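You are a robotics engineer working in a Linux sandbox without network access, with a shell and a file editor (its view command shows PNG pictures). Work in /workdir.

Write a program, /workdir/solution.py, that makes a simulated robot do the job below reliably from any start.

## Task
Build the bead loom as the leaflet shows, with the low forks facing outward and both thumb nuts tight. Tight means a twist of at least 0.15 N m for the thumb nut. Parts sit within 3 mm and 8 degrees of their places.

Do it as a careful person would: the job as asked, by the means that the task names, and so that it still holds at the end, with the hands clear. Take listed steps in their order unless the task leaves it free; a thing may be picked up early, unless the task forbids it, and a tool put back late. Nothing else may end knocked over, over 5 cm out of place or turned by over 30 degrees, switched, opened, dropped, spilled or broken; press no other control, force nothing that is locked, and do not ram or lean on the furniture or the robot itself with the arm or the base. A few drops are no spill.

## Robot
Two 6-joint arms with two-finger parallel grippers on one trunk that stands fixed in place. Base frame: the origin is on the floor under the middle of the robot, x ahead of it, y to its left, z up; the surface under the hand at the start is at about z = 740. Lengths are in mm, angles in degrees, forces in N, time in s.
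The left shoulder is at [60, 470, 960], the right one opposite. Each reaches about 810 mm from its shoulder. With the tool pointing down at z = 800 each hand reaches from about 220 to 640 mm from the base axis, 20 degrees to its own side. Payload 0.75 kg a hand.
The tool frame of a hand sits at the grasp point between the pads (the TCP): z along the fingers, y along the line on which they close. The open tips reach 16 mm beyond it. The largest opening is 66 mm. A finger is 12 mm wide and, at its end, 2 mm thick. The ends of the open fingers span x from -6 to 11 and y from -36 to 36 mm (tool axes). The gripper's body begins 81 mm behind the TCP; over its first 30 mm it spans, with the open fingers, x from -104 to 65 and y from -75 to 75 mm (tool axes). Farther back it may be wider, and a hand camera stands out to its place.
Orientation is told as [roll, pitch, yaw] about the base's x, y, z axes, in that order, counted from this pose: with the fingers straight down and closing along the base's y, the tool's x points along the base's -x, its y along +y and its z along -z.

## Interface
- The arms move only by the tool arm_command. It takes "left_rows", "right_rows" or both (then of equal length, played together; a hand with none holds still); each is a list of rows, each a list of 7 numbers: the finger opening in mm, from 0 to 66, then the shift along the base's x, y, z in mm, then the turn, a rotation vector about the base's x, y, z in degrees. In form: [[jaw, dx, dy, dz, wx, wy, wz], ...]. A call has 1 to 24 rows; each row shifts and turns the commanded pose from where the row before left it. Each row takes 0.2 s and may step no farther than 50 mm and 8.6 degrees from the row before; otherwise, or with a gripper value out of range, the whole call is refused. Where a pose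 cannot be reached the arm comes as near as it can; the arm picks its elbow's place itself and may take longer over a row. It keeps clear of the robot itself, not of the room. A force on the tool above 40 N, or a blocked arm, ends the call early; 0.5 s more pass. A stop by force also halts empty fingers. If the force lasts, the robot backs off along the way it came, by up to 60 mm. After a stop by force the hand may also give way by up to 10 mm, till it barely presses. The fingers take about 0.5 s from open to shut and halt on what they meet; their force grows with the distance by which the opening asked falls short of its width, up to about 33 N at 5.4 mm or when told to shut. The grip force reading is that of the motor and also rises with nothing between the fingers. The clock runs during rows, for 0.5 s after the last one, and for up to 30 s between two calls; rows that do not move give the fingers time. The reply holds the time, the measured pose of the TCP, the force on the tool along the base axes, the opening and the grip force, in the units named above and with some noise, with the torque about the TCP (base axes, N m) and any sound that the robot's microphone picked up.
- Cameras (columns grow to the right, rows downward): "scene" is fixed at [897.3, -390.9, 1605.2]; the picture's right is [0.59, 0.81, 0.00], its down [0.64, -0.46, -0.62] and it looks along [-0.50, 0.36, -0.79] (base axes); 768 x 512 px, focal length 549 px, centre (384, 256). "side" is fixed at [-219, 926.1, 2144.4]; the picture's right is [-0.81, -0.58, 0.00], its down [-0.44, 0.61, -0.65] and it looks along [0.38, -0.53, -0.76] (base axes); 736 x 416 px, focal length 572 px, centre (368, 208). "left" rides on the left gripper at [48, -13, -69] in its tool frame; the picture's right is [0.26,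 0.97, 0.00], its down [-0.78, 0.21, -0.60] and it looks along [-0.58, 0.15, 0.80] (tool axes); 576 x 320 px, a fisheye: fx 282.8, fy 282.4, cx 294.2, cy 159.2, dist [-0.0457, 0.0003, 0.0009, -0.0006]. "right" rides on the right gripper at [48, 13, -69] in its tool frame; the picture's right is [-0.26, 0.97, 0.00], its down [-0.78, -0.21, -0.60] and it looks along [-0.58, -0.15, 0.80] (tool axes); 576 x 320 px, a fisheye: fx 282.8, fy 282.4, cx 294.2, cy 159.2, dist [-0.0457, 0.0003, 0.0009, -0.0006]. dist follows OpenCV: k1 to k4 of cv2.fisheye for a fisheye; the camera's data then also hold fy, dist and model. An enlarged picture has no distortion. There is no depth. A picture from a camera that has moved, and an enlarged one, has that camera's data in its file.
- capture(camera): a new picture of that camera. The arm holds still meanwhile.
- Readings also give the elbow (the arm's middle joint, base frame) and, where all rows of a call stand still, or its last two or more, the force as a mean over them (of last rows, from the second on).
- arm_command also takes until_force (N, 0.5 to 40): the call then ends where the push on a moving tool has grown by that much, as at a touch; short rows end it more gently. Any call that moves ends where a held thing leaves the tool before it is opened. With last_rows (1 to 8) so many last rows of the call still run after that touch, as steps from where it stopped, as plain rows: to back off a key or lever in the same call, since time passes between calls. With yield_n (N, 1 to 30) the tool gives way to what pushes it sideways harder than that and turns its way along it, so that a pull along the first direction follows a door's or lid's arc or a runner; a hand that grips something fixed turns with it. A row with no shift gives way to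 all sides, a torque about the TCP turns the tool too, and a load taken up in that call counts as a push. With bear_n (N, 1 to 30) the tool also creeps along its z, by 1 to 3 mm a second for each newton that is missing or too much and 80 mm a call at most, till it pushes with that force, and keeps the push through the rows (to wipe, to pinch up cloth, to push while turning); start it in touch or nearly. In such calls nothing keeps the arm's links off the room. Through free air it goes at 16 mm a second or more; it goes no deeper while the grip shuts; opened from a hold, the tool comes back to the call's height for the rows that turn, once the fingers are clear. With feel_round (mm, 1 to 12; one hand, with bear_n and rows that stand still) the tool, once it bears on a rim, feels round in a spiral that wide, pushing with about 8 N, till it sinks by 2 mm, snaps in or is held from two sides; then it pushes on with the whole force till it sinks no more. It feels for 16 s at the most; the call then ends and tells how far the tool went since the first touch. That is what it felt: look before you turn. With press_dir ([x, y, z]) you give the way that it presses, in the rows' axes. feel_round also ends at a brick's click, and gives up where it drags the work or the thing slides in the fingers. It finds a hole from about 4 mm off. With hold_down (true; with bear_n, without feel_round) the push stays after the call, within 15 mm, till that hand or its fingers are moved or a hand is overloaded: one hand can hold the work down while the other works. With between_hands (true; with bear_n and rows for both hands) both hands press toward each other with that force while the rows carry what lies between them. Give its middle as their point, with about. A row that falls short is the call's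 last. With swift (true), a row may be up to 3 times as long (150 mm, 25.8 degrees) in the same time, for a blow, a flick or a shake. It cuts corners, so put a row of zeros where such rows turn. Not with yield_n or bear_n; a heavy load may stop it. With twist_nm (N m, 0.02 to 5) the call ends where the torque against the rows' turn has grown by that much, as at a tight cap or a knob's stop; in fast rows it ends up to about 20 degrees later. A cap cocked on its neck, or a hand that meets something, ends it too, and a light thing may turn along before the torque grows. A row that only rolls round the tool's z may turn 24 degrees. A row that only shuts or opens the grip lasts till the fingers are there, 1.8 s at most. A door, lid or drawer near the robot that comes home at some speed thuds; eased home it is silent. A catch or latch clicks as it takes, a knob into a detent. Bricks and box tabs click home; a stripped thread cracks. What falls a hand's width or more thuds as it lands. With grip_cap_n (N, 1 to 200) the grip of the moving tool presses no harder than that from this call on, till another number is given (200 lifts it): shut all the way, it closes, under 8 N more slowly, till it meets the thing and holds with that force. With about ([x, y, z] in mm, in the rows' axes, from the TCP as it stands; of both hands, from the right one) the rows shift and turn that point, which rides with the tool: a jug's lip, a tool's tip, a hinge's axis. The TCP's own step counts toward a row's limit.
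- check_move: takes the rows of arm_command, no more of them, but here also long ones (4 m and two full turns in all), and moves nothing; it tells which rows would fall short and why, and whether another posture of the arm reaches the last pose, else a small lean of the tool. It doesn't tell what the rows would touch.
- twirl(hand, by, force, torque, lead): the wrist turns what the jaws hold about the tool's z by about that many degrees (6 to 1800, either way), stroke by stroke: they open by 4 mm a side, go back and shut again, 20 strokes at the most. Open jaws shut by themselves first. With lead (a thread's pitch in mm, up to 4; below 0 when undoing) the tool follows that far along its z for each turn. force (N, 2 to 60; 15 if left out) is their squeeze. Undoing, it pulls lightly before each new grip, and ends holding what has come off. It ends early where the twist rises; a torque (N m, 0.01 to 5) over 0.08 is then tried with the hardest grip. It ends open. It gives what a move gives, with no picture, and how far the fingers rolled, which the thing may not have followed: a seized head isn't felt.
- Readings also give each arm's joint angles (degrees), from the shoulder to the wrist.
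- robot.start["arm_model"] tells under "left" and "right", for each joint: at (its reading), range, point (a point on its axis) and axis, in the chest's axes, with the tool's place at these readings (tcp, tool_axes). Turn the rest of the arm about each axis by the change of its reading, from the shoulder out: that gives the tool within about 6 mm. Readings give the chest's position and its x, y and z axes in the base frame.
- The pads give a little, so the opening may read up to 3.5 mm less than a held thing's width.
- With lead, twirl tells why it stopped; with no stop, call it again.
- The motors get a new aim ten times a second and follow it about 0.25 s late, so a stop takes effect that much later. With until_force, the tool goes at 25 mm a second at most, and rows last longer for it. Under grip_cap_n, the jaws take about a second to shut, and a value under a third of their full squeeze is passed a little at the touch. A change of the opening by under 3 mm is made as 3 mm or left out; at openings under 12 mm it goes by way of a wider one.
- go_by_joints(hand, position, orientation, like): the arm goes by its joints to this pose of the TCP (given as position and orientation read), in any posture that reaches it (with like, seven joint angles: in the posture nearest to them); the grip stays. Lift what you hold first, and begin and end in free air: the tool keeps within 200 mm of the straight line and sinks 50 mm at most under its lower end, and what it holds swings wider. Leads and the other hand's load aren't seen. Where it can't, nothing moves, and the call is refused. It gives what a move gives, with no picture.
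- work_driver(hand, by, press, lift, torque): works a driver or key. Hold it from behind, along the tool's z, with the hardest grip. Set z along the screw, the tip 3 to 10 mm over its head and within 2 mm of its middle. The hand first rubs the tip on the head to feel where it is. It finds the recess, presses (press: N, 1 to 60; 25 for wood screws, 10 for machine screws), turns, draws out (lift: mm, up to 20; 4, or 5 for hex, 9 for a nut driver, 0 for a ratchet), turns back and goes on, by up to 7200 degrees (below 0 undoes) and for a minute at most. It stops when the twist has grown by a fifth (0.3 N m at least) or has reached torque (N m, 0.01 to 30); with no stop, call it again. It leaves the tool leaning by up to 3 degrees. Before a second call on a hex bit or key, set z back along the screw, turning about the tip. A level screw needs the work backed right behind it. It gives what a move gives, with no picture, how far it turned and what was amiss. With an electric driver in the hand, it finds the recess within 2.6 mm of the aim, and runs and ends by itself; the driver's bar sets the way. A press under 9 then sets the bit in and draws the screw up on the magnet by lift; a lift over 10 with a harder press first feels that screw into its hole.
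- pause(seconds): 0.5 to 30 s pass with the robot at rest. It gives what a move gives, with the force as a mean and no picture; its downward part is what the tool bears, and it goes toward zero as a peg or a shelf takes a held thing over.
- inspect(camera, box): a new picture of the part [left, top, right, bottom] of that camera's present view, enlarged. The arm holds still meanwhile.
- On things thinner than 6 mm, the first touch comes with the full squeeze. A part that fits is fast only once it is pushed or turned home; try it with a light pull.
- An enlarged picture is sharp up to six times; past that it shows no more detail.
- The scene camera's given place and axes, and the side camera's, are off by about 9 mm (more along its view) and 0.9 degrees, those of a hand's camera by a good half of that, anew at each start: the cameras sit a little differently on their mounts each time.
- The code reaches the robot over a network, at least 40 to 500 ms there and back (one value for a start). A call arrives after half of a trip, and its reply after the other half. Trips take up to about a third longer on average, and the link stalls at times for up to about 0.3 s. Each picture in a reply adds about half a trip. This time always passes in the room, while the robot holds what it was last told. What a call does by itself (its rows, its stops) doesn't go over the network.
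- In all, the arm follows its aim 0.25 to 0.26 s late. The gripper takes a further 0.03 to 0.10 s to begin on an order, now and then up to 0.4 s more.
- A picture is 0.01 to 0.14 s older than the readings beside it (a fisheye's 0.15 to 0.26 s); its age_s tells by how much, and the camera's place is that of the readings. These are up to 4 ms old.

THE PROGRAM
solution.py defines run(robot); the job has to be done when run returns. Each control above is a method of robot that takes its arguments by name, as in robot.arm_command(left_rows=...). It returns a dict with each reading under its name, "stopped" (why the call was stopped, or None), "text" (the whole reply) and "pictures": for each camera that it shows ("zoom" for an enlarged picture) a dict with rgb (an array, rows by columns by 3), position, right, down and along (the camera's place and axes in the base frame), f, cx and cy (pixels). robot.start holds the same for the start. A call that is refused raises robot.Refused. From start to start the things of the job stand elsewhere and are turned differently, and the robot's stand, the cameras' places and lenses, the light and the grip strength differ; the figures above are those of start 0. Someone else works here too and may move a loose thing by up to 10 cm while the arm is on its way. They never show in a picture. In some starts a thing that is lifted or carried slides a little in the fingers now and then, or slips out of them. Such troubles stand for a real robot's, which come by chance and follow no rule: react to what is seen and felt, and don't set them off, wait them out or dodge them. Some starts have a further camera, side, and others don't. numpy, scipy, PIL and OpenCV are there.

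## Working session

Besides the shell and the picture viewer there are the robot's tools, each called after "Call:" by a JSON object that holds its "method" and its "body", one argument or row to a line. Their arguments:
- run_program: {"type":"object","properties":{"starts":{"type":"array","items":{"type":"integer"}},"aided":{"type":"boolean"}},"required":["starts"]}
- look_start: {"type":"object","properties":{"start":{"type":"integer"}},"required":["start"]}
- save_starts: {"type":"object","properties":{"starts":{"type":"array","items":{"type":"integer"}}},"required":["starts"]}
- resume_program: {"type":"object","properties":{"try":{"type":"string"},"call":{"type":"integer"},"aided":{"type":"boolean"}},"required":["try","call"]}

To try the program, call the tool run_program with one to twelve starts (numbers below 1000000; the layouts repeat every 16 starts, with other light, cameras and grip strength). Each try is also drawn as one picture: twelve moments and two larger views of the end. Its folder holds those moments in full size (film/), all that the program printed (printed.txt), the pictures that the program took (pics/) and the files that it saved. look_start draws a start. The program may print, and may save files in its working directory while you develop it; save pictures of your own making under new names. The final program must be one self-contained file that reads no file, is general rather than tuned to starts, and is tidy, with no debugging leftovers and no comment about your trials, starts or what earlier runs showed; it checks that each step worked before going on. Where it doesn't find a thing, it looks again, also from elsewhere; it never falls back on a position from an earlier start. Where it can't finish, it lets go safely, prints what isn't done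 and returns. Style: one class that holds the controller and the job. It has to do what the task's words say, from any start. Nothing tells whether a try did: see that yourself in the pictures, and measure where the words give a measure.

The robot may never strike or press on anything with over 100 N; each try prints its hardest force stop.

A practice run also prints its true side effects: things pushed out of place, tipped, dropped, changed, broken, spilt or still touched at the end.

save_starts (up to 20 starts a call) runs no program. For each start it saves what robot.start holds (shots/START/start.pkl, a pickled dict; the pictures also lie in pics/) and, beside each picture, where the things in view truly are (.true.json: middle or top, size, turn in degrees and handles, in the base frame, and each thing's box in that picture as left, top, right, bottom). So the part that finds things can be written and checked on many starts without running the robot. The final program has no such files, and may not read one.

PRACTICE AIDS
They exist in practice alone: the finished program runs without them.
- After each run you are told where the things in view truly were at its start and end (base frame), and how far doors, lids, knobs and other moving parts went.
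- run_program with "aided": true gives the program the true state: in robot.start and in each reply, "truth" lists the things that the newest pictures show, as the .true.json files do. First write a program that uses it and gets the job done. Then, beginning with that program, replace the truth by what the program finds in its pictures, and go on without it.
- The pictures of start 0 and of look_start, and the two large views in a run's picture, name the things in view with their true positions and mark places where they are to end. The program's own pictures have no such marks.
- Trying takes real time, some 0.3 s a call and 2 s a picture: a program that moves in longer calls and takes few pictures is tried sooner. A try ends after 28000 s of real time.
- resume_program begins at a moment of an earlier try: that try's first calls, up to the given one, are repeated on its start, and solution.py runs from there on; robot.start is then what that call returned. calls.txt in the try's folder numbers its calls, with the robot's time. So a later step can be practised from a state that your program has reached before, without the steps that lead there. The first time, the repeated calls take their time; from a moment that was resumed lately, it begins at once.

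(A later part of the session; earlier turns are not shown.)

```bash
cd /workdir && ls && wc -l src/*
```

```text
__pycache__
an1.py
an2.py
an3.py
an4.py
build.py
cal11.py
dev.py
devrun.py
last.sh
lay.py
lg.sh
lib.py
mk.sh
mont.py
old_skills.py
ortho.py
pics
plot.py
runs
shots
showp.py
solution.py
src
start0
t_arm.py
t_arm2.py
t_arm3.py
t_base.py
t_base2.py
t_base3.py
t_fing.py
t_fing2.py
t_fing3.py
t_install.py
t_motion.py
t_mv.py
t_p1.py
t_p2.py
t_p3.py
t_p4.py
t_plan.py
t_slab.py
v
   11 src/a_head.py
  145 src/b_geom.py
  189 src/c_shapes.py
  195 src/d_sight.py
  174 src/e_plan.py
  366 src/f_class.py
  178 src/g_choose.py
  292 src/h_skills.py
 1550 total
```

```bash
cd /workdir && cat src/a_head.py src/b_geom.py src/c_shapes.py
```

```text
"""Builds the bead loom of the leaflet with two soft arms and four cameras."""

import functools
import itertools
import math
from types import SimpleNamespace as Record

import cv2
import numpy as np
from scipy.spatial import ConvexHull


# --------------------------------------------------------------------------- poses

UP = np.array([0.0, 0.0, 1.0])
TOOL_DOWN = np.diag([-1.0, 1.0, -1.0])
RADIAN = math.pi / 180


def rotation(vector):
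    """Rotation matrix of a rotation vector in degrees."""
    return cv2.Rodrigues(np.asarray(vector, float) * RADIAN)[0]


def rotation_vector(matrix):
    return cv2.Rodrigues(np.ascontiguousarray(matrix))[0].ravel() / RADIAN


def about_x(angle):
    c, s = math.cos(angle * RADIAN), math.sin(angle * RADIAN)
    return np.array([[1, 0, 0], [0, c, -s], [0, s, c]])


def about_y(angle):
    c, s = math.cos(angle * RADIAN), math.sin(angle * RADIAN)
    return np.array([[c, 0, s], [0, 1, 0], [-s, 0, c]])


def about_z(angle):
    c, s = math.cos(angle * RADIAN), math.sin(angle * RADIAN)
    return np.array([[c, -s, 0], [s, c, 0], [0, 0, 1]])


def frame(position=(0, 0, 0), axes=None):
    pose = np.eye(4)
    pose[:3, 3] = position
    if axes is not None:
        pose[:3, :3] = axes
    return pose


def flat(x, y, z, yaw=0.0):
    return frame((x, y, z), about_z(yaw))


def inverse(pose):
    return frame(-pose[:3, 3] @ pose[:3, :3], pose[:3, :3].T)


def carry(pose, points):
    return np.asarray(points, float) @ pose[:3, :3].T + pose[:3, 3]


def shifted(pose, shift):
    return frame(pose[:3, 3] + shift, pose[:3, :3])


def nudged(pose, twist):
    """The pose shifted by twist[:3] and turned about its own origin by twist[3:]."""
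    return frame(pose[:3, 3] + twist[:3], rotation(twist[3:]) @ pose[:3, :3])


def twist_between(start, end):
    return np.r_[end[:3, 3] - start[:3, 3], rotation_vector(end[:3, :3] @ start[:3, :3].T)]


def length(vector):
    return float(np.linalg.norm(vector))


def unit(vectors):
    vectors = np.asarray(vectors, float)
    return vectors / np.maximum(np.linalg.norm(vectors, axis=-1, keepdims=True), 1e-9)


def angle_between(a, b):
    return math.acos(np.clip(unit(a) @ unit(b), -1, 1)) / RADIAN


def heading(vector):
    return math.atan2(vector[1], vector[0]) / RADIAN


def wrapped(angle):
    return (angle + 180) % 360 - 180


# --------------------------------------------------------------------------- arm geometry

JOINTS = [0, 1, 3, 4, 5, 6]


def arm_geometry(name, start):
    model = start["arm_model"][name]
    points = np.array(model["point"]) + start["chest position"]
    upper = points[3] - points[1]
    return Record(
        name=name,
        side=1 if name == "right" else -1,
        shoulder=points[1],
        upper=length(upper),
        bend=math.copysign(angle_between(upper, UP), upper[0]) - model["at"][1],
        fore=length(points[5] - points[3]),
        hand=length(np.array(model["tcp"]) - model["point"][5]),
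        limits=np.array(model["range"])[JOINTS].T,
    )


def skeleton(arm, q):
    """Elbow, wrist and tool pose at the joint angles q."""
    swing = about_z(arm.side * q[0])
    elbow = arm.shoulder + (swing @ about_y(q[1] + arm.bend))[:, 2] * arm.upper
    forearm = swing @ about_y(q[1] + q[2])
    wrist = elbow + forearm[:, 2] * arm.fore
    axes = forearm @ about_z(arm.side * q[3]) @ about_y(q[4]) @ about_z(arm.side * q[5])
    return elbow, wrist, frame(wrist + axes[:, 2] * arm.hand, axes)


def tool_pose(arm, q):
    return skeleton(arm, q)[2]


def joint_angles(arm, pose):
    """Elbow-up joint angles for a tool pose; beyond reach, those of the stretched arm."""
    wrist = pose[:3, 3] - pose[:3, 2] * arm.hand - arm.shoulder
    span = min(length(wrist), arm.upper + arm.fore)
    knee = math.acos(max(-1, min(1, (span ** 2 - arm.upper ** 2 - arm.fore ** 2) / (2 * arm.upper * arm.fore))))
    slope = math.atan2(math.hypot(wrist[0], wrist[1]), wrist[2])
    slope -= math.atan2(arm.fore * math.sin(knee), arm.upper + arm.fore * math.cos(knee))
    swing = heading(wrist)
    rest = (about_z(swing) @ about_y((slope + knee) / RADIAN)).T @ pose[:3, :3]
    return np.array([
        arm.side * swing,
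        slope / RADIAN - arm.bend,
        knee / RADIAN + arm.bend,
        arm.side * heading(rest[:2, 2]),
        math.acos(max(-1, min(1, rest[2, 2]))) / RADIAN,
        arm.side * heading((-rest[2, 0], rest[2, 1])),
    ])


def jacobian(arm, q):
    """Tool twist (mm, degrees) per degree of each joint."""
    pose = tool_pose(arm, q)
    return np.array([twist_between(pose, tool_pose(arm, q + step)) for step in np.eye(6) * 0.05]).T / 0.05



# --------------------------------------------------------------------------- shapes

TABLE = 740.0
PLATE = 18.0
STUD_TOP = 67.0
STUDS = {"teal": (-68, -62), "red": (-2, -62)}
RECESS = (66, -60)
RECESS_DEPTH = 7.0
MORTISES = [(122, 80), (122, -20), (-122, 80), (-122, -20)]
SOCKETS = [(48, 36), (48, -36), (-48, 36), (-48, -36)]
TENON = 13.0
SPOOL_HEIGHT = 35.5
SPOOL_FOOT = 20.0
NUT_FOOT = 55.7
LOW_FORK = (16.6, 30.7)
HIGH_FORK = (-13.3, 66.5)


def line(start, end, pitch):
    """Points along an edge, each followed by the edge's direction."""
    start, end = np.asarray(start, float), np.asarray(end, float)
    count = max(1, round(length(end - start) / pitch))
    points = start + np.outer((np.arange(count) + 0.5) / count, end - start)
    return np.c_[points, np.tile(unit(end - start), (count, 1))]


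def chain(corners, pitch):
    return np.vstack([line(a, b, pitch) for a, b in zip(corners, corners[1:])])


def rectangle(x, y, z, half_x, half_y, pitch):
    return chain([(x + a * half_x, y + b * half_y, z) for a, b in ((1, 1), (-1, 1), (-1, -1), (1, -1), (1, 1))], pitch)


def ring(x, y, z, radius, pitch):
    angles = np.linspace(0, 2 * math.pi, max(10, round(2 * math.pi * radius / pitch)), endpoint=False)
    cos, sin = np.cos(angles), np.sin(angles)
    return np.c_[x + radius * cos, y + radius * sin, z + 0 * cos, -sin, cos, 0 * cos]


def hull(corners, shrink=0.25):
    """The planes that bound a convex solid."""
    planes = np.unique(ConvexHull(np.asarray(corners, float)).equations.round(4), axis=0)
    return planes + (0, 0, 0, shrink)


def cuboid(low, high):
    return hull(list(itertools.product(*zip(low, high))))


def drum(x, y, low, high, radius):
    return hull(np.vstack([ring(x, y, z, radius, radius / 3.5)[:, :3] for z in (low, high)]), 0.1)


def rod(start, end, radius):
    return np.array(start, float), np.array(end, float), radius


def bulk(x, y, low, high, half_x, half_y, radius=0.0):
    """A box with rounded upright edges that the hand has to keep clear of."""
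    return x, y, (low + high) / 2, half_x, half_y, (high - low) / 2, radius


def shape_of(edges, solids, bulks=(), rods=(), pitch=2.0):
    return Record(edges=np.vstack(edges), solids=list(solids), bulks=np.array(bulks, float), rods=list(rods), pitch=pitch)


def base_shape():
    edges = [rectangle(0, 0, PLATE, 160, 95, 6), ring(*RECESS, PLATE, 22.1, 4)]
    edges += [rectangle(x, y, PLATE, 13.25, 6.25, 3) for x, y in MORTISES]
    studs = STUDS.values()
    return shape_of(edges, [cuboid((-160, -95, 0), (160, 95, PLATE))] + [drum(x, y, PLATE, STUD_TOP, 2.7) for x, y in studs],
                    [bulk(0, 0, 0, PLATE, 160, 95)] + [bulk(x, y, PLATE, STUD_TOP, 0, 0, 3) for x, y in studs],
                    [rod((x, y, PLATE + 4), (x, y, STUD_TOP - 2), 2.85) for x, y in studs], 4)


def block_shape():
    edges = [rectangle(0, 0, PLATE, 95, 60, 5), rectangle(0, 0, 0, 95, 60, 7)]
    return shape_of(edges, [cuboid((-95, -60, 0), (95, 60, PLATE))], [bulk(0, 0, 0, PLATE, 95, 60)])


def cradle_shape():
    spans = ((-100, -81.2), (-68.8, -29), (-21, 18.8), (31.2, 71), (79, 100))
    edges = [rectangle((a + b) / 2, y, 22, (b - a) / 2, 5, 5) for a, b in spans for y in (-52, 52)]
    edges += [line((x, -47, 6), (x, 47, 6), 5) for x in (-100, 100)] + [line((-100, y, 0), (100, y, 0), 7) for y in (-62, 62)]
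    solids = [cuboid((-100, -62, 0), (100, 62, 6))] + [cuboid((-100, y - 5, 0), (100, y + 5, 20)) for y in (-52, 52)]
    return shape_of(edges, solids, [bulk(0, 0, 0, 6, 100, 62)] + [bulk(0, y, 0, 22, 100, 5) for y in (-52, 52)])


def spool_shape():
    top = SPOOL_HEIGHT
    circles = ((top, 16.7), (top - 3, 16.7), (top, 4.7), (3, 16.1), (0, 16.7))
    edges = [ring(0, 0, z, radius, 2) for z, radius in circles] + [ring(0, 0, top - 1, 3.6, 1.5)]
    solids = [drum(0, 0, 0, top - 1.2, 15.9), drum(0, 0, top - 3, top - 1.2, 16.6), drum(0, 0, 0, 3, 16.6)]
    return shape_of(edges, solids, [bulk(0, 0, 0, top, 0, 0, 17)], [rod((0, 0, 4), (0, 0, top - 4), 16.1)], 1.5)


def nut_shape():
    edges = [ring(0, 0, 13, 11.1, 1.5), ring(0, 0, 13, 3.25, 1), ring(0, 0, 4, 11.6, 2)]
    return shape_of(edges, [drum(0, 0, 4, 11.5, 11.5), drum(0, 0, 4, 13, 11)], [bulk(0, 0, 0, 13, 0, 0, 12)],
                    [rod((0, 0, 5), (0, 0, 11), 11.9)], 1.5)


def cup_shape():
    edges = [ring(0, 0, 28, 21, 2), ring(0, 0, 28, 17.95, 2), ring(0, 0, 1.2, 21, 3)]
    return shape_of(edges, [drum(0, 0, 1, 28, 20.9)], [bulk(0, 0, 0, 28, 0, 0, 21.5)], [rod((0, 0, 3), (0, 0, 26), 21)])


def upright_shape():
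    """Its origin is at the root of the tenon, and its x points to the low fork."""
    runs = [[(-24, 0), (-24, 75.5)], [(-22, 77.3), (-18.6, 77.3)], [(-16.6, 75), (-16.6, 67)], [(-10, 67), (-10, 75)],
            [(-8, 77.3), (-4, 77.3)], [(-2, 75.5), (-2, 64.5), (8, 41.5)], [(11.3, 39), (11.3, 31)],
            [(12.9, 27.2), (16.6, 25.7), (20.3, 27.2)], [(22, 31), (22, 39)], [(24, 41.3), (29.5, 41.3)],
            [(32, 38.5), (32, 0), (13, 0)], [(-13, 0), (-24, 0)], [(13, -1), (13, -12)], [(12, -13), (-12, -13)],
            [(-13, -12), (-13, -1)]]
    edges = [chain([(x, y, z) for x, z in run], 2.5) for run in runs for y in (-6, 6)]
    crossings = ((-24, 0), (32, 0), (-23.4, 76.8), (-2.6, 76.8), (31.2, 40.4), (23.5, 41.3), (-18.3, 77.3), (-8.3, 77.3),
                 (12.5, -12.5), (-12.5, -12.5))
    edges += [line((x, -5, z), (x, 5, z), 2) for x, z in crossings]
    pieces = ([(-24, 0), (32, 0), (32, 25.7), (-24, 25.7)], [(-24, 20), (11.3, 20), (11.3, 34), (-2, 64), (-24, 64)],
              [(22, 20), (32, 20), (32, 39), (29.5, 41), (24, 41), (22, 39)], [(-13, -13), (13, -13), (13, 5), (-13, 5)],
              [(-24, 60), (-16.6, 60), (-16.6, 75), (-18.6, 77), (-22, 77), (-24, 75)],
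              [(-10, 60), (-2, 60), (-2, 75), (-4, 77), (-8, 77), (-10, 75)])
    solids = [hull([(x, y, z) for x, z in piece for y in (-6, 6)]) for piece in pieces]
    return shape_of(edges, solids, [bulk(4, 0, -TENON, 42, 28, 6), bulk(-11, 0, 42, 78, 13, 6)])


def shaft_shape(radius, half, pin):
    """A roller or a spring bar along y: a body between two pins."""
    lay = frame(axes=about_x(90))
    circles = [ring(0, 0, side * z, size, 1.5) for side in (-1, 1) for z, size in ((half, radius - 0.5), (60.5, pin))]
    rods = [rod((0, 1 - half, 0), (0, half - 1, 0), radius)] + [rod((0, side * (half + 2), 0), (0, side * 60, 0), pin)
                                                                for side in (-1, 1)]
    solids = placed([drum(0, 0, -half, half, radius - 0.6), drum(0, 0, -60.5, 60.5, pin - 0.1)], lay)
    return shape_of([moved_edges(edges, lay) for edges in circles], solids,
                    [bulk(0, 0, -radius, radius, radius, half), bulk(0, 0, -pin, pin, pin, 61)], rods)


def moved_edges(edges, pose):
    return np.c_[carry(pose, edges[:, :3]), edges[:, 3:] @ pose[:3, :3].T]


def placed(solids, pose):
    back = inverse(pose)
    return [planes @ back for planes in solids]


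def assembly(members):
    """One shape made of (shape, pose) pairs."""
    return shape_of([moved_edges(shape.edges, pose) for shape, pose in members],
                    [solid for shape, pose in members for solid in placed(shape.solids, pose)],
                    rods=[(*carry(pose, (a, b)), radius) for shape, pose in members for a, b, radius in shape.rods], pitch=3)


FINGER_SECTIONS = ((16, -2.1, 7.8, 0, 1.5), (-40, -23, 19, 5.7, 25), (-50, -27, 30, 7, 27), (-62, -27, 30, 7, 27),
                   (-85, -20, 20, 7, 27))
HAND_BOXES = (((-24, -76, -112), (24, 76, -81)), ((-32, -32, -200), (30, 32, -112)), ((-104, -23, -135), (-50, 23, -84)),
              ((-60, -23, -150), (-20, 23, -115)))


def finger_corners(opening, side):
    """Per cross-section of a finger, from the tip back, its four corners in the tool frame."""
    return np.array([[(x, side * (y + opening / 2), z) for x, y in ((x0, y0), (x1, y0), (x1, y1), (x0, y1))]
                     for z, x0, x1, y0, y1 in FINGER_SECTIONS])


def finger_shape(opening):
    """The straight edges that the fingers show to their own camera."""
    runs = (((8, 1.5, 16), (13.8, 14.3, -13)), ((6.2, 0, 16.2), (-1.2, -0.1, 15.8)), ((-2.1, 0, 15), (-25.4, 6.5, -48)))
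    return shape_of([line(*[(x, side * (y + opening / 2), z) for x, y, z in run], 1.2) for run in runs for side in (-1, 1)], [])


@functools.lru_cache(maxsize=None)
def hand_solids(opening):
    fingers = [finger_corners(opening, side) for side in (-1, 1)]
    return ([hull(part.reshape(-1, 3), -0.7) for finger in fingers for part in (finger[:2], finger[1:])]
            + [cuboid(*box) for box in HAND_BOXES])


@functools.lru_cache(maxsize=None)
def hand_points(opening, side):
    """Points all over the hand and its camera, but for the very fingertips, in the tool frame."""
    points = [chain(corners, 7)[:, :3] for finger in (-1, 1) for corners in finger_corners(opening, finger).swapaxes(0, 1)]
    for low, high in HAND_BOXES + (((40, 13 * side - 13, -96), (66, 13 * side + 13, -66)),):
        grid = np.array(list(itertools.product(*[np.linspace(a, b, round((b - a) / 16) + 1) for a, b in zip(low, high)])))
        points.append(grid[((grid == low) | (grid == high)).any(1)])
    return np.vstack(points)
```

```bash
cd /workdir && cat src/d_sight.py
```

```text
# --------------------------------------------------------------------------- seeing

FAINT = 0.02


def camera_pose(picture):
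    left, _, right = np.linalg.svd(np.array([picture["right"], picture["down"], picture["along"]], float).T)
    return frame(picture["position"], left @ right)


def view_of(picture, pose):
    """A picture in logarithmic colours, so that an edge counts the same in light and shade."""
    image = cv2.GaussianBlur(np.log(picture["rgb"].astype(np.float32) + 25), (0, 0), 0.7)
    centre = np.array([picture["cx"], picture["cy"]]) - 0.5
    return Record(image=image, pose=pose, f=picture["f"], centre=centre, spreads=[])


def project(view, points):
    local = (points - view.pose[:3, 3]) @ view.pose[:3, :3]
    return local[..., :2] / np.maximum(local[..., 2:], 1e-3) * view.f + view.centre


def inside(view, pixels, border=3):
    return ((pixels > border) & (pixels < np.array(view.image.shape[1::-1]) - border)).all(-1)


def sample(image, pixels):
    grid = pixels.reshape(len(pixels), -1, 2).astype(np.float32)
    values = cv2.remap(image, grid, None, cv2.INTER_LINEAR, borderMode=cv2.BORDER_REPLICATE)
    return values.reshape(pixels.shape[:-1] + image.shape[2:])


def hidden(points, eye, solids):
    """Which points lie behind one of the convex solids, each an array of planes."""
    result = np.zeros(len(points), bool)
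    for planes in solids:
        near = points @ planes[:, :3].T + planes[:, 3]
        far = planes[:, :3] @ eye + planes[:, 3]
        cross = near / np.where(abs(near - far) < 1e-9, 1e-9, near - far)
        enter = np.where(near > far, cross, 0).max(1)
        leave = np.where(near <= far, cross, 1).min(1)
        result |= np.maximum(enter, 0) < np.minimum(leave, 1)
    return result


def contours(view, shape, pose, blockers):
    """The points and directions, in the shape's frame, of the edges that the view can show."""
    eye = carry(inverse(pose), view.pose[:3, 3])
    pieces = [shape.edges]
    for start, end, radius in shape.rods:
        axis = unit(end - start)
        across = eye - start - axis * ((eye - start) @ axis)
        part = min(radius / max(length(across), 1e-6), 1)
        for side in (-1, 1):
            offset = radius * (part * unit(across) + side * math.sqrt(1 - part ** 2) * np.cross(axis, unit(across)))
            pieces.append(line(start + offset, end + offset, shape.pitch))
    edges = np.vstack(pieces)
    edges = edges[inside(view, project(view, carry(pose, edges[:, :3])))]
    edges = edges[~hidden(edges[:, :3], eye, shape.solids + placed(blockers, inverse(pose)))]
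    edges = edges[np.unique(project(view, carry(pose, edges[:, :3])) // 3 @ (1, 1000), return_index=True)[1]]
    return edges[:, :3], edges[:, 3:]


def imaged(view, pose, points, tangents):
    """Pixels and unit normals of edge points."""
    pixels = project(view, carry(pose, points))
    along = unit(project(view, carry(pose, points + 0.1 * tangents)) - pixels)
    return pixels, along[:, ::-1] * (1, -1)


def edge_profiles(view, pixels, normals, reach):
    """How clearly an edge runs across each normal, at each whole pixel from -reach to reach."""
    along = normals[:, ::-1] * (1, -1)
    grid = (pixels[:, None, None] + normals[:, None, None] * np.arange(-reach - 2, reach + 3)[:, None, None]
            + along[:, None, None] * np.array([-1.5, 0, 1.5])[:, None])
    colours = sample(view.image, grid)
    across = np.linalg.norm((colours[:, 2:] - colours[:, :-2]).mean(2), axis=-1) / 2
    lengthwise = np.linalg.norm(colours[:, 1:-1, 2] - colours[:, 1:-1, 0], axis=-1) / 3
    return across, across ** 2 / (across ** 2 + 4 * lengthwise ** 2 + FAINT ** 2)


def edge_offsets(view, pixels, normals, width):
    """For each point the offset of the likeliest edge within about width pixels, and its clearness."""
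    reach = int(2.5 * width) + 2
    strength, clearness = edge_profiles(view, pixels, normals, reach)
    before, middle, after = strength[:, :-2], strength[:, 1:-1], strength[:, 2:]
    peak = (middle > before) & (middle >= after)
    offsets = np.arange(-reach, reach + 1) + np.where(
        peak, (after - before) / np.maximum(2 * (2 * middle - before - after), 1e-9), 0)
    merit = peak * clearness[:, 1:-1] * np.exp(-0.5 * (offsets / width) ** 2)
    rank = merit * np.minimum(middle, 0.15) ** 0.5
    best = np.arange(len(pixels)), rank.argmax(1)
    return offsets[best], merit[best]


def edge_slopes(view, pose, points, normals):
    """Pixels that each point moves along its normal for a unit twist of the pose."""
    arms = points @ pose[:3, :3].T
    local = (arms + pose[:3, 3] - view.pose[:3, 3]) @ view.pose[:3, :3]
    depth = local[:, 2:]
    slopes = np.c_[normals, -(normals * local[:, :2]).sum(1, keepdims=True) / depth] * view.f / depth
    slopes = slopes @ view.pose[:3, :3].T
    return np.c_[slopes, np.cross(arms, slopes) * RADIAN]


def refine(view, shape, pose, expected, doubt, blockers=(), width=4.0):
    """Draws the shape's edges onto those of the view; doubt is the covariance about the expected pose."""
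    prior = np.linalg.inv(doubt)
    found = Record(pose=pose, weight=np.zeros((6, 6)), score=0.0, count=0)
    for step in range(12):
        if step % 4 == 0:
            points, tangents = contours(view, shape, pose, blockers)
        if len(points) < 8:
            return found
        pixels, normals = imaged(view, pose, points, tangents)
        offsets, merit = edge_offsets(view, pixels, normals, width)
        slopes = edge_slopes(view, pose, points, normals)
        weight = slopes.T * merit / (0.7 * width) ** 2
        change = np.linalg.solve(weight @ slopes + prior, weight @ offsets + prior @ twist_between(pose, expected))
        pose, width = nudged(pose, change), max(1.2, width * 0.78)
    trust = min(1.0, 80 / len(points))
    return Record(pose=pose, weight=weight @ slopes * trust, score=float(merit.mean()), count=len(points))


def edge_field(image):
    """Per pixel a complex number: its size tells how clear an edge is, its angle twice the edge's normal."""
    across, down = (cv2.Sobel(image, cv2.CV_32F, *order, scale=1 / 8) for order in ((1, 0), (0, 1)))
    doubled = ((across + 1j * down) ** 2).sum(-1)
    return doubled / ((across ** 2 + down ** 2).sum(-1) + FAINT ** 2)


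def spread_edges(view, level):
    """For eight directions, how near each pixel of the halved view lies to an edge; each level looks twice as far."""
    if not view.spreads:
        field = edge_field(view.image)
        sharp = [np.maximum((field * np.exp(-0.25j * math.pi * k)).real, 0).astype(np.float32) ** 2 for k in range(8)]
        view.spreads.append(np.array([cv2.pyrDown(cv2.dilate(layer, np.ones((3, 3)))) for layer in sharp]))
    while len(view.spreads) <= level:
        size = 2 ** len(view.spreads) + 1
        disc = cv2.getStructuringElement(cv2.MORPH_ELLIPSE, (size, size))
        view.spreads.append(np.array([cv2.blur(cv2.dilate(layer, disc), (size, size)) for layer in view.spreads[-1]]))
    return view.spreads[level]


def guesses(view, shape, expected, doubt, blockers):
    """The most promising poses within the doubt, from a swarm that draws together step by step."""
    points, tangents = contours(view, shape, expected, blockers)
    if len(points) < 8:
        return []
    chance = np.random.default_rng(0)
    some = chance.permutation(len(points))[:140]
    pixels, normals = imaged(view, expected, points[some], tangents[some])
    slopes = np.stack([edge_slopes(view, expected, points[some], 0 * normals + axis) for axis in np.eye(2)], 1)
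    root = np.linalg.cholesky(doubt)
    slopes = slopes @ root
    layers = np.round(np.arctan2(normals[:, 1], normals[:, 0]) * 8 / math.pi).astype(int) % 8
    moves, ways = np.linalg.eigh(np.einsum("nij,nik->jk", slopes, slopes) / len(some))
    moves = np.sqrt(np.maximum(moves, 1e-6))
    swarm = chance.normal(size=(2500, 6)) * 1.3
    for level in [*range(int(np.clip(math.log2(length(moves) / 4), 0, 3)), -1, -1), 0]:
        nearness = spread_edges(view, level)
        spots = np.rint((pixels + np.einsum("nij,kj->kni", slopes, swarm)) / 2).astype(int)
        spots = np.clip(spots, 0, np.array(nearness.shape[:0:-1]) - 1)
        merit = nearness[layers, spots[..., 1], spots[..., 0]].mean(1) - 0.003 * (swarm ** 2).sum(1)
        leaders = swarm[distinct((swarm @ ways) * moves, merit, 2.0 * 2 ** level, 12)]
        steps = chance.normal(size=(len(leaders), 120, 6)) * np.minimum(1.6 * 2 ** level / moves, 0.6)
        swarm = np.vstack([leaders, (leaders[:, None] + steps @ ways.T).reshape(-1, 6)])
    return [nudged(expected, root @ twist) for twist in leaders[:4]]


def distinct(places, merit, apart, count):
    """Indices of the best places that lie apart from each other."""
    merit, chosen = np.array(merit, float), []
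    while len(chosen) < count and np.isfinite(merit.max()):
        chosen.append(int(merit.argmax()))
        merit[np.linalg.norm(places - places[chosen[-1]], axis=1) < apart] = -np.inf
    return chosen


def locate(view, shape, expected, doubt, blockers=()):
    """The pose within the doubt at which the shape fits the view best."""
    prior = np.linalg.inv(doubt)

    def merit(fit):
        twist = twist_between(expected, fit.pose)
        return fit.score * min(fit.count, 60) / 60 - 0.003 * twist @ prior @ twist

    starts = [expected] + guesses(view, shape, expected, doubt, blockers)
    return max((refine(view, shape, pose, expected, doubt, blockers) for pose in starts), key=merit)


def spread(*deviations):
    return np.diag(np.array(deviations, float) ** 2)
```

```bash
cd /workdir && cat src/e_plan.py src/g_choose.py
```

```text
# --------------------------------------------------------------------------- grips and room

NUT_OFFSET = 2.5


def grip(point, spin, lean, back, width, cost=0.0):
    """A way to hold a part at a point: spun about the part's z, and leaning about the line on which the fingers close."""
    axes = about_z(spin) @ about_y(lean) @ TOOL_DOWN
    return Record(pose=frame(point - axes[:, 2] * back, axes), width=width, cost=cost + (lean / 30) ** 2, lean=lean)


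def round_grips(height, width, leans):
    """Grips across a round part, with the fingertips at about this height."""
    grips = [grip((0, 0, height + abs(lean) / 9), 0, lean, 16 - abs(lean) / 6, width) for lean in leans]
    for hold in grips:
        hold.pose = hold.pose @ frame((-NUT_OFFSET, 0, 0))
    return grips


def upright_grips():
    grips = []
    for lean, spin in itertools.product(range(-45, 46, 9), (0, 180)):
        grips.append(grip((0, 0, 20), spin, lean, 12, 12))
        grips.append(grip((-10, 0, 46), spin, lean, 11, 12, 0.8))
        grips.append(grip((4, 0, 26), spin + 90, lean, 9, 56, 1.5))
    return grips


def shaft_grips(width):
    return [grip((0, 0, 0), 90, lean, 11 if width < 15 else 9, width) for lean in range(-40, 41, 10)]


def handle_grips():
    """Shut fingertips in a mortise."""
    return [Record(pose=frame(axes=axes) @ frame((-2.8, 0, -7)), width=0, cost=(lean / 22) ** 2)
            for lean in (0, 10, 20, 30) for way in range(0, 360, 30 if lean else 360) for spin in (0, 180)
            for axes in [rotation(about_z(way)[:, 0] * lean) @ about_z(spin) @ TOOL_DOWN]]


def kind(shape, grips=(), turns=(np.eye(4),), stand=0.0, sure=0.5):
    """A sort of thing: its shape, its grips, the turns that leave it the same, the height at which it stands
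    on a flat top, and the least score of a true sighting."""
    corners = abs(shape.bulks[:, :3]) + shape.bulks[:, 3:6]
    size = (np.linalg.norm(corners[:, :2], axis=1) + shape.bulks[:, 6]).max()
    return Record(shape=shape, grips=sorted(grips, key=lambda hold: hold.cost), turns=turns, stand=stand, sure=sure, size=size)


def kinds():
    leans = range(-45, 46, 9)
    spins = [flat(0, 0, 0, angle) for angle in range(0, 360, 15)]
    rolls = [frame(axes=about_y(angle) @ about_z(end)) for angle in range(0, 360, 9) for end in (0, 180)]
    return {
        "base": kind(base_shape()),
        "block": kind(block_shape()),
        "cradle": kind(cradle_shape(), sure=0.4),
        "spool": kind(spool_shape(), round_grips(12, 33, leans), spins, sure=0.4),
        "nut": kind(nut_shape(), round_grips(3, 24, leans), spins, sure=0.4),
        "cup": kind(cup_shape(), round_grips(12, 42, leans), spins, sure=0.4),
        "upright": kind(upright_shape(), upright_grips(), stand=TENON, sure=0.45),
        "roller": kind(shaft_shape(10.8, 42.5, 5), shaft_grips(22), rolls, 10.8, 0.35),
        "bar": kind(shaft_shape(6, 42, 2.5), shaft_grips(12), rolls, 6.0, 0.3),
    }


def seat(sort, pose, depth, colour=None):
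    """A place on the base for a sort of part, which goes in by this depth."""
    return Record(sort=sort, pose=pose, depth=depth, colour=colour, thing=None)


def leaflet_steps():
    """The seats on the base, step by step."""
    def shafts(sort, fork, depth):
        return [seat(sort, flat(end * (122 + fork[0]), 30, PLATE + fork[1]), depth) for end in (1, -1)]

    return [
        [seat("spool", flat(*stud, SPOOL_FOOT), STUD_TOP - SPOOL_FOOT, colour) for colour, stud in STUDS.items()],
        [seat("nut", flat(*stud, NUT_FOOT), STUD_TOP - NUT_FOOT) for stud in STUDS.values()],
        [seat("cup", flat(*RECESS, PLATE - RECESS_DEPTH), RECESS_DEPTH)],
        [seat("upright", flat(x, y, PLATE, 0 if x > 0 else 180), TENON) for x, y in MORTISES],
        shafts("roller", LOW_FORK, 15.6),
        shafts("bar", HIGH_FORK, 13.3),
    ]


def distances(points, bulks):
    """For each point the distance to the nearest bulk, below zero inside one."""
    beyond = abs(points[..., None, :] - bulks[:, :3]) - bulks[:, 3:6]
    sideways = np.linalg.norm(np.maximum(beyond[..., :2], 0), axis=-1) + np.minimum(beyond[..., :2].max(-1), 0) - bulks[:, 6]
    outside = np.hypot(np.maximum(sideways, 0), np.maximum(beyond[..., 2], 0))
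    return (outside + np.minimum(np.maximum(sideways, beyond[..., 2]), 0)).min(-1)


def least_distance(points, obstacles):
    """The distance from the points to the nearest obstacle, as far as it is under 40 mm."""
    least = 40.0
    for place, sort in obstacles:
        near = points[np.linalg.norm(points[:, :2] - place[:2, 3], axis=1) < sort.size + 60]
        if len(near):
            least = min(least, distances(carry(inverse(place), near), sort.shape.bulks).min())
    return least


def reach_strain(arm, wrists):
    """What it costs to hold the wrist at these places: nothing well within reach, OUT_OF_REACH and more beyond it."""
    offset = np.asarray(wrists) - arm.shoulder
    spare = arm.upper + arm.fore - np.linalg.norm(offset, axis=-1) - np.maximum(-offset[..., 2] - 10, 0) * 0.35
    return np.where(spare > 13, np.maximum(65 - spare, 0) ** 2 / 1200, OUT_OF_REACH + (13 - spare) * 0.15)


def strain(arm, pose):
    """What it costs to hold the tool at a pose: reach, joint limits and a straight wrist count."""
    cost = float(reach_strain(arm, pose[:3, 3] - pose[:3, 2] * arm.hand))
    if cost >= OUT_OF_REACH:
        return np.inf
    q = joint_angles(arm, pose)
    spare = np.minimum(q - arm.limits[0], arm.limits[1] - q)
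    if spare[1:3].min() < 2.5 or spare[3:].min() < 10 or q[4] < 12 or abs(q[3]) > 110:
        return np.inf
    return cost + (max(35 - q[4], 0) / 20) ** 2 + (q[5] / 300) ** 2 + (q[3] / 100) ** 2


def within_reach(arm, pose):
    wrist = pose[:3, 3] - pose[:3, 2] * arm.hand - arm.shoulder
    return shifted(pose, unit(wrist) * min(arm.upper + arm.fore - 11 - length(wrist), 0))


# --------------------------------------------------------------------------- sliding the base

OUT_OF_REACH = 8.0
PASS_ON = 3.0
SLIDING_RADIUS = 150.0
STRIDE = 10.0


def spun(stands, points):
    """Per stand (x, y, yaw) of the base, where points of the base lie over the table."""
    turn = np.exp(1j * RADIAN * stands[..., 2:])
    place = stands[..., :1] + 1j * stands[..., 1:2] + turn * (points[:, 0] + 1j * points[:, 1])
    return np.stack([place.real, place.imag, TABLE + points[:, 2] + 0 * place.real], -1)


def gaps(stands, points):
    """Per stand of the base, how far points on the table lie outside its outline."""
    local = (points[:, 0] - stands[..., :1] + 1j * (points[:, 1] - stands[..., 1:2])) * np.exp(-1j * RADIAN * stands[..., 2:])
    x, y = abs(local.real) - 160, abs(local.imag) - 95
    return np.hypot(np.maximum(x, 0), np.maximum(y, 0)) + np.minimum(np.maximum(x, y), 0)


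def slid(stand, handle, ways, count):
    """The stands that the base passes while a point of it is drawn along each of the ways."""
    stands, track = np.tile(stand, (len(ways), 1)), []
    for _ in range(count):
        lever = spun(stands, handle[None])[:, 0, :2] - stands[:, :2]
        across = lever[:, ::-1] * (-1, 1)
        turn = (across * ways).sum(1, keepdims=True) * STRIDE / (SLIDING_RADIUS ** 2 + handle[:2] @ handle[:2])
        stands = stands + np.c_[ways * STRIDE - across * turn, turn / RADIAN]
        track.append(stands)
    return np.stack(track, 1)


def wrist_places(arm, pose, grips, turns):
    """Where the wrist may be to hold a part at a pose, and what each choice costs."""
    choices = {}
    for hold, turn in itertools.product(grips, turns):
        tool = pose @ turn @ hold.pose
        lean = angle_between(tool[:3, 2], -UP)
        if lean < 38:
            wrist = tool[:3, 3] - tool[:3, 2] * arm.hand
            key, cost = tuple(np.round(wrist[:2] / 35)), hold.cost + (lean / 30) ** 2
            choices[key] = min(choices.get(key, (np.inf,)), (cost, *wrist))
    choices = np.array(list(choices.values()))
    return choices[:, 1:], choices[:, 0]

    # ----------------------------------------------------------------------- choosing grips

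    def pose_cost(self, arm, pose, opening, obstacles):
        """What it costs to bring the hand down to a pose and take it away again."""
        cost = strain(arm, pose)
        for lift in (0, 25, 50):
            if cost < np.inf:
                room = self.clearance(arm, shifted(pose, UP * lift), opening, obstacles)
                cost += np.inf if room < 3 else max(10 - room, 0) ** 2 / 60
        return cost

    def hold_at(self, arm, thing, place, hold, obstacles):
        """The cost of a grip on the thing at this place, and the turn of the thing onto itself that makes it cheapest."""
        options = []
        for turn in thing.kind.turns:
            tool = place @ turn @ hold.pose
            if tool[2, 2] < -0.6:
                lean = (angle_between(tool[:3, 2], -UP) / 42) ** 2
                options.append((strain(arm, tool) + lean, lean, tool, turn))
        best = np.inf, None
        for rough, lean, tool, turn in sorted(options, key=lambda option: option[0]):
            if rough >= best[0]:
                break
            cost = lean + self.pose_cost(arm, tool, min(hold.width + 16, 66), obstacles)
            if cost < best[0]:
                best = cost, turn
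        return best

    def holds(self, thing, place, grips, obstacles):
        """The ways to hold the thing at this place, the cheapest first."""
        options = []
        for arm, hold in itertools.product(self.arms, grips):
            cost, turn = self.hold_at(arm, thing, place, hold, obstacles)
            if cost < np.inf:
                options.append(Record(arm=arm, grip=hold, turn=turn, cost=cost + hold.cost / 2))
        return sorted(options, key=lambda option: option.cost)

    def cheapest_with(self, options, thing, place, obstacles):
        """Of these ways to hold the thing somewhere, the one that costs least when it has to serve at this place too."""
        best = Record(cost=np.inf)
        for option in options:
            if option.cost + option.grip.cost / 2 >= best.cost:
                continue
            cost, turn = self.hold_at(option.arm, thing, place, option.grip, obstacles)
            cost += option.cost + option.grip.cost / 2
            if cost < best.cost:
                best = Record(arm=option.arm, grip=option.grip, cost=cost, start=option.turn, end=turn)
        return best

    def free_spots(self, thing, arms, obstacles, keep_off=None):
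        """Places on the table and on the base where the thing can stand and these arms reach it, the best first."""
        base = self.pose(self.base)
        spots = [(None, flat(x, y, TABLE)) for x in np.arange(self.front + thing.kind.size + 10, self.back - 90, 25)
                 for y in range(-450, 451, 25)]
        spots = [(None, spot) for _, spot in spots if keep_off is None or gaps(keep_off, spot[None, :3, 3]).min() > 65]
        spots += [(self.base, base @ flat(x, y, PLATE)) for x in range(-70, 71, 20) for y in range(-5, 76, 20)
                  if y + thing.kind.size < 105]
        places = np.array([spot[:3, 3] for _, spot in spots])
        cost = sum(np.maximum(np.linalg.norm(places[:, :2] - arm.shoulder[:2], axis=1) - 500, 0) ** 2 for arm in arms) / 4000
        room = np.min([distances(carry(inverse(pose), places + UP * 15), sort.shape.bulks) if sort is not self.base.kind else
                       np.where(places[:, 2] > TABLE + 1, 99, distances(carry(inverse(pose), places), sort.shape.bulks))
                       for pose, sort in obstacles], 0) - thing.kind.size
        cost += np.where(room < 12, np.inf, np.maximum(45 - room, 0) ** 2 / 600)
        cost += np.linalg.norm(places - self.pose(thing)[:3, 3], axis=1) / 800
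        return [spots[index] for index in distinct(places, -cost, 38, 6)]

    def set_aside(self, thing, takes, finishes=None, keep_off=None):
        """The cheapest move of the thing to a free spot, from which one of the finishing grips has to serve."""
        obstacles, best = self.obstacles([thing]), Record(cost=np.inf)
        arms = [options[0].arm for options in (takes, finishes) if options]
        for parent, spot in self.free_spots(thing, arms, obstacles, keep_off):
            for yaw in [0] if thing.sort in ("spool", "nut", "cup") else range(0, 360 if thing.sort == "upright" else 180, 30):
                place = spot @ flat(0, 0, thing.kind.stand, yaw)
                move = self.cheapest_with(takes[:10], thing, place, obstacles)
                if finishes and move.cost < best.cost:
                    move.cost += self.cheapest_with(finishes[:10], thing, place, obstacles).cost
                if move.cost < best.cost:
                    best, move.parent, move.seat = move, parent, None
                    move.pose = inverse(self.pose(parent)) @ place if parent else place
        return best

    def seat_holds(self, thing, seat):
        grips = [hold for hold in thing.kind.grips if thing.sort != "nut" or hold.lean == 0]
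        return self.holds(thing, self.pose(self.base) @ seat.pose, grips, self.obstacles([thing]))

    def next_move(self, things, seat):
        """The cheapest way to bring one of the things to the seat, or else to a spot where it can be gripped anew."""
        finishes, place = self.seat_holds(things[0], seat), self.pose(self.base) @ seat.pose
        moves, starts = [], []
        for thing in things:
            obstacles = self.obstacles([thing])
            takes = self.holds(thing, self.pose(thing), thing.kind.grips, obstacles)
            fitting = [take for take in takes if any(take.arm is end.arm and take.grip is end.grip for end in finishes)]
            move = self.cheapest_with(fitting, thing, place, obstacles)
            move.thing, move.parent, move.pose, move.seat = thing, self.base, seat.pose, seat
            moves.append(move)
            if takes:
                starts.append((takes, thing))
        if starts and finishes:
            takes, thing = min(starts, key=lambda start: start[0][0].cost)
            if min(move.cost for move in moves) > takes[0].cost + finishes[0].cost + PASS_ON:
                move = self.set_aside(thing, takes, finishes)
                if move.cost == np.inf and takes[0].cost > 1.5:
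                    move = self.set_aside(thing, takes)
                    move.cost += 3 * PASS_ON
                move.thing, move.cost = thing, move.cost + PASS_ON
                moves.append(move)
        best = min(moves, key=lambda move: move.cost)
        if best.cost == np.inf:
            raise Setback(f"no grip brings the {things[0].name} to its place")
        return best

    # ----------------------------------------------------------------------- choosing where the base stands

    def stand(self):
        pose = self.pose(self.base)
        return np.array([*pose[:2, 3], heading(pose[:2, 0])])

    def stand_cost(self, stands):
        """How hard the open seats are to reach, for each of these stands of the base."""
        total = np.zeros(stands.shape[:-1])
        for seat in (seat for step in self.steps for seat in step if not seat.thing and seat.sort != "spool"):
            sort = self.kinds[seat.sort]
            if not hasattr(seat, "wrists"):
                seat.wrists = wrist_places(self.arms[0], seat.pose, sort.grips[:1 if seat.sort == "nut" else None], sort.turns)
            wrists, costs = spun(stands, seat.wrists[0]), seat.wrists[1]
            rack = {"upright": self.block, "roller": self.cradle, "bar": self.cradle}.get(seat.sort)
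            efforts = [(reach_strain(arm, wrists) * (2 if seat.sort == "nut" else 1) + costs).min(-1)
                       + (PASS_ON if rack and self.pose(rack)[1, 3] * arm.side > 0 else 0) for arm in self.arms]
            total += np.minimum(*efforts)
        if any(not seat.thing for seat in self.steps[-1]):
            spots = spun(stands, rectangle(0, 35, PLATE, 70, 40, 70))[..., :2]
            total += sum(np.maximum(np.linalg.norm(spots - arm.shoulder[:2], axis=-1) - 580, 0) ** 2
                         for arm in self.arms).min(-1) / 1200
        overhang = self.front - spun(stands, rectangle(0, 0, 0, 160, 95, 40))[..., 0].min(-1)
        return total + np.maximum(overhang, 0) ** 2 / 600

    def slides(self, start):
        """All short and long pulls at a mortise that may follow a start, each with its cost."""
        ways = np.array([about_z(angle)[:2, 0] for angle in range(0, 360, 15)])
        walls = np.vstack([carry(self.pose(rack), rectangle(0, 0, 0, 100, 62, 8)[:, :3]) for rack in (self.block, self.cradle)]
                          + [line((self.back - 30, -300, 0), (self.back - 30, 300, 0), 10)[:, :3]])
        loose = [thing for thing in self.known() if thing.kind.grips and not thing.parent and not thing.holder]
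        places = np.array([self.pose(thing)[:3, 3] for thing in loose]).reshape(-1, 3)
        sizes = np.array([thing.kind.size for thing in loose])
        least_gap = min(14, gaps(start.stand, walls).min() - 0.5)
        leeway = np.minimum(sizes + 14, gaps(start.stand, places) - 0.5)
        options = []
        for arm, seat in itertools.product(self.arms, (seat for seat in self.steps[3] if not seat.thing)):
            handle = seat.pose[:3, 3]
            if length((spun(start.stand, handle[None])[0] - arm.shoulder)[:2]) > 650:
                continue
            stands = slid(start.stand, handle, ways, 24)
            span = np.linalg.norm((spun(stands, handle[None])[..., 0, :] - arm.shoulder)[..., :2], axis=-1)
            blocked = (gaps(stands, walls).min(-1) < least_gap) | (span > 650) | (span < 270) | (stands[..., 0] < self.front + 55)
            swept = np.maximum.accumulate(gaps(stands, places) < leeway, 1) | start.swept
            effort = start.effort + 1.2 + np.arange(1, 25) * STRIDE / 150 + np.maximum.accumulate(span.clip(570) - 570, 1) / 50
            costs = effort + swept.sum(-1) * 2.0 + self.stand_cost(stands)
            for way, step in np.argwhere(~np.maximum.accumulate(blocked, 1)):
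                pull = Record(arm=arm, handle=handle, track=stands[way, :step + 1], way=ways[way])
                options.append(Record(pulls=start.pulls + [pull], stand=stands[way, step], swept=swept[way, step],
                                      effort=effort[way, step], cost=costs[way, step], loose=loose))
        return options

    def slide_plans(self):
        """Sequences of up to three pulls that leave the base at a better stand, the best first."""
        here = Record(pulls=[], stand=self.stand(), swept=False, effort=0.0)
        plans, starts = [], [here]
        for _ in range(3):
            options = [option for start in starts for option in self.slides(start)]
            if not options:
                break
            places = np.array([option.stand for option in options]) * (1, 1, 2.5)
            starts = [options[index] for index in distinct(places, [-option.cost for option in options], 35, 10)]
            plans += starts
        limit = self.stand_cost(here.stand) - 1.0
        return sorted((plan for plan in plans if plan.cost < limit), key=lambda plan: plan.cost)
```

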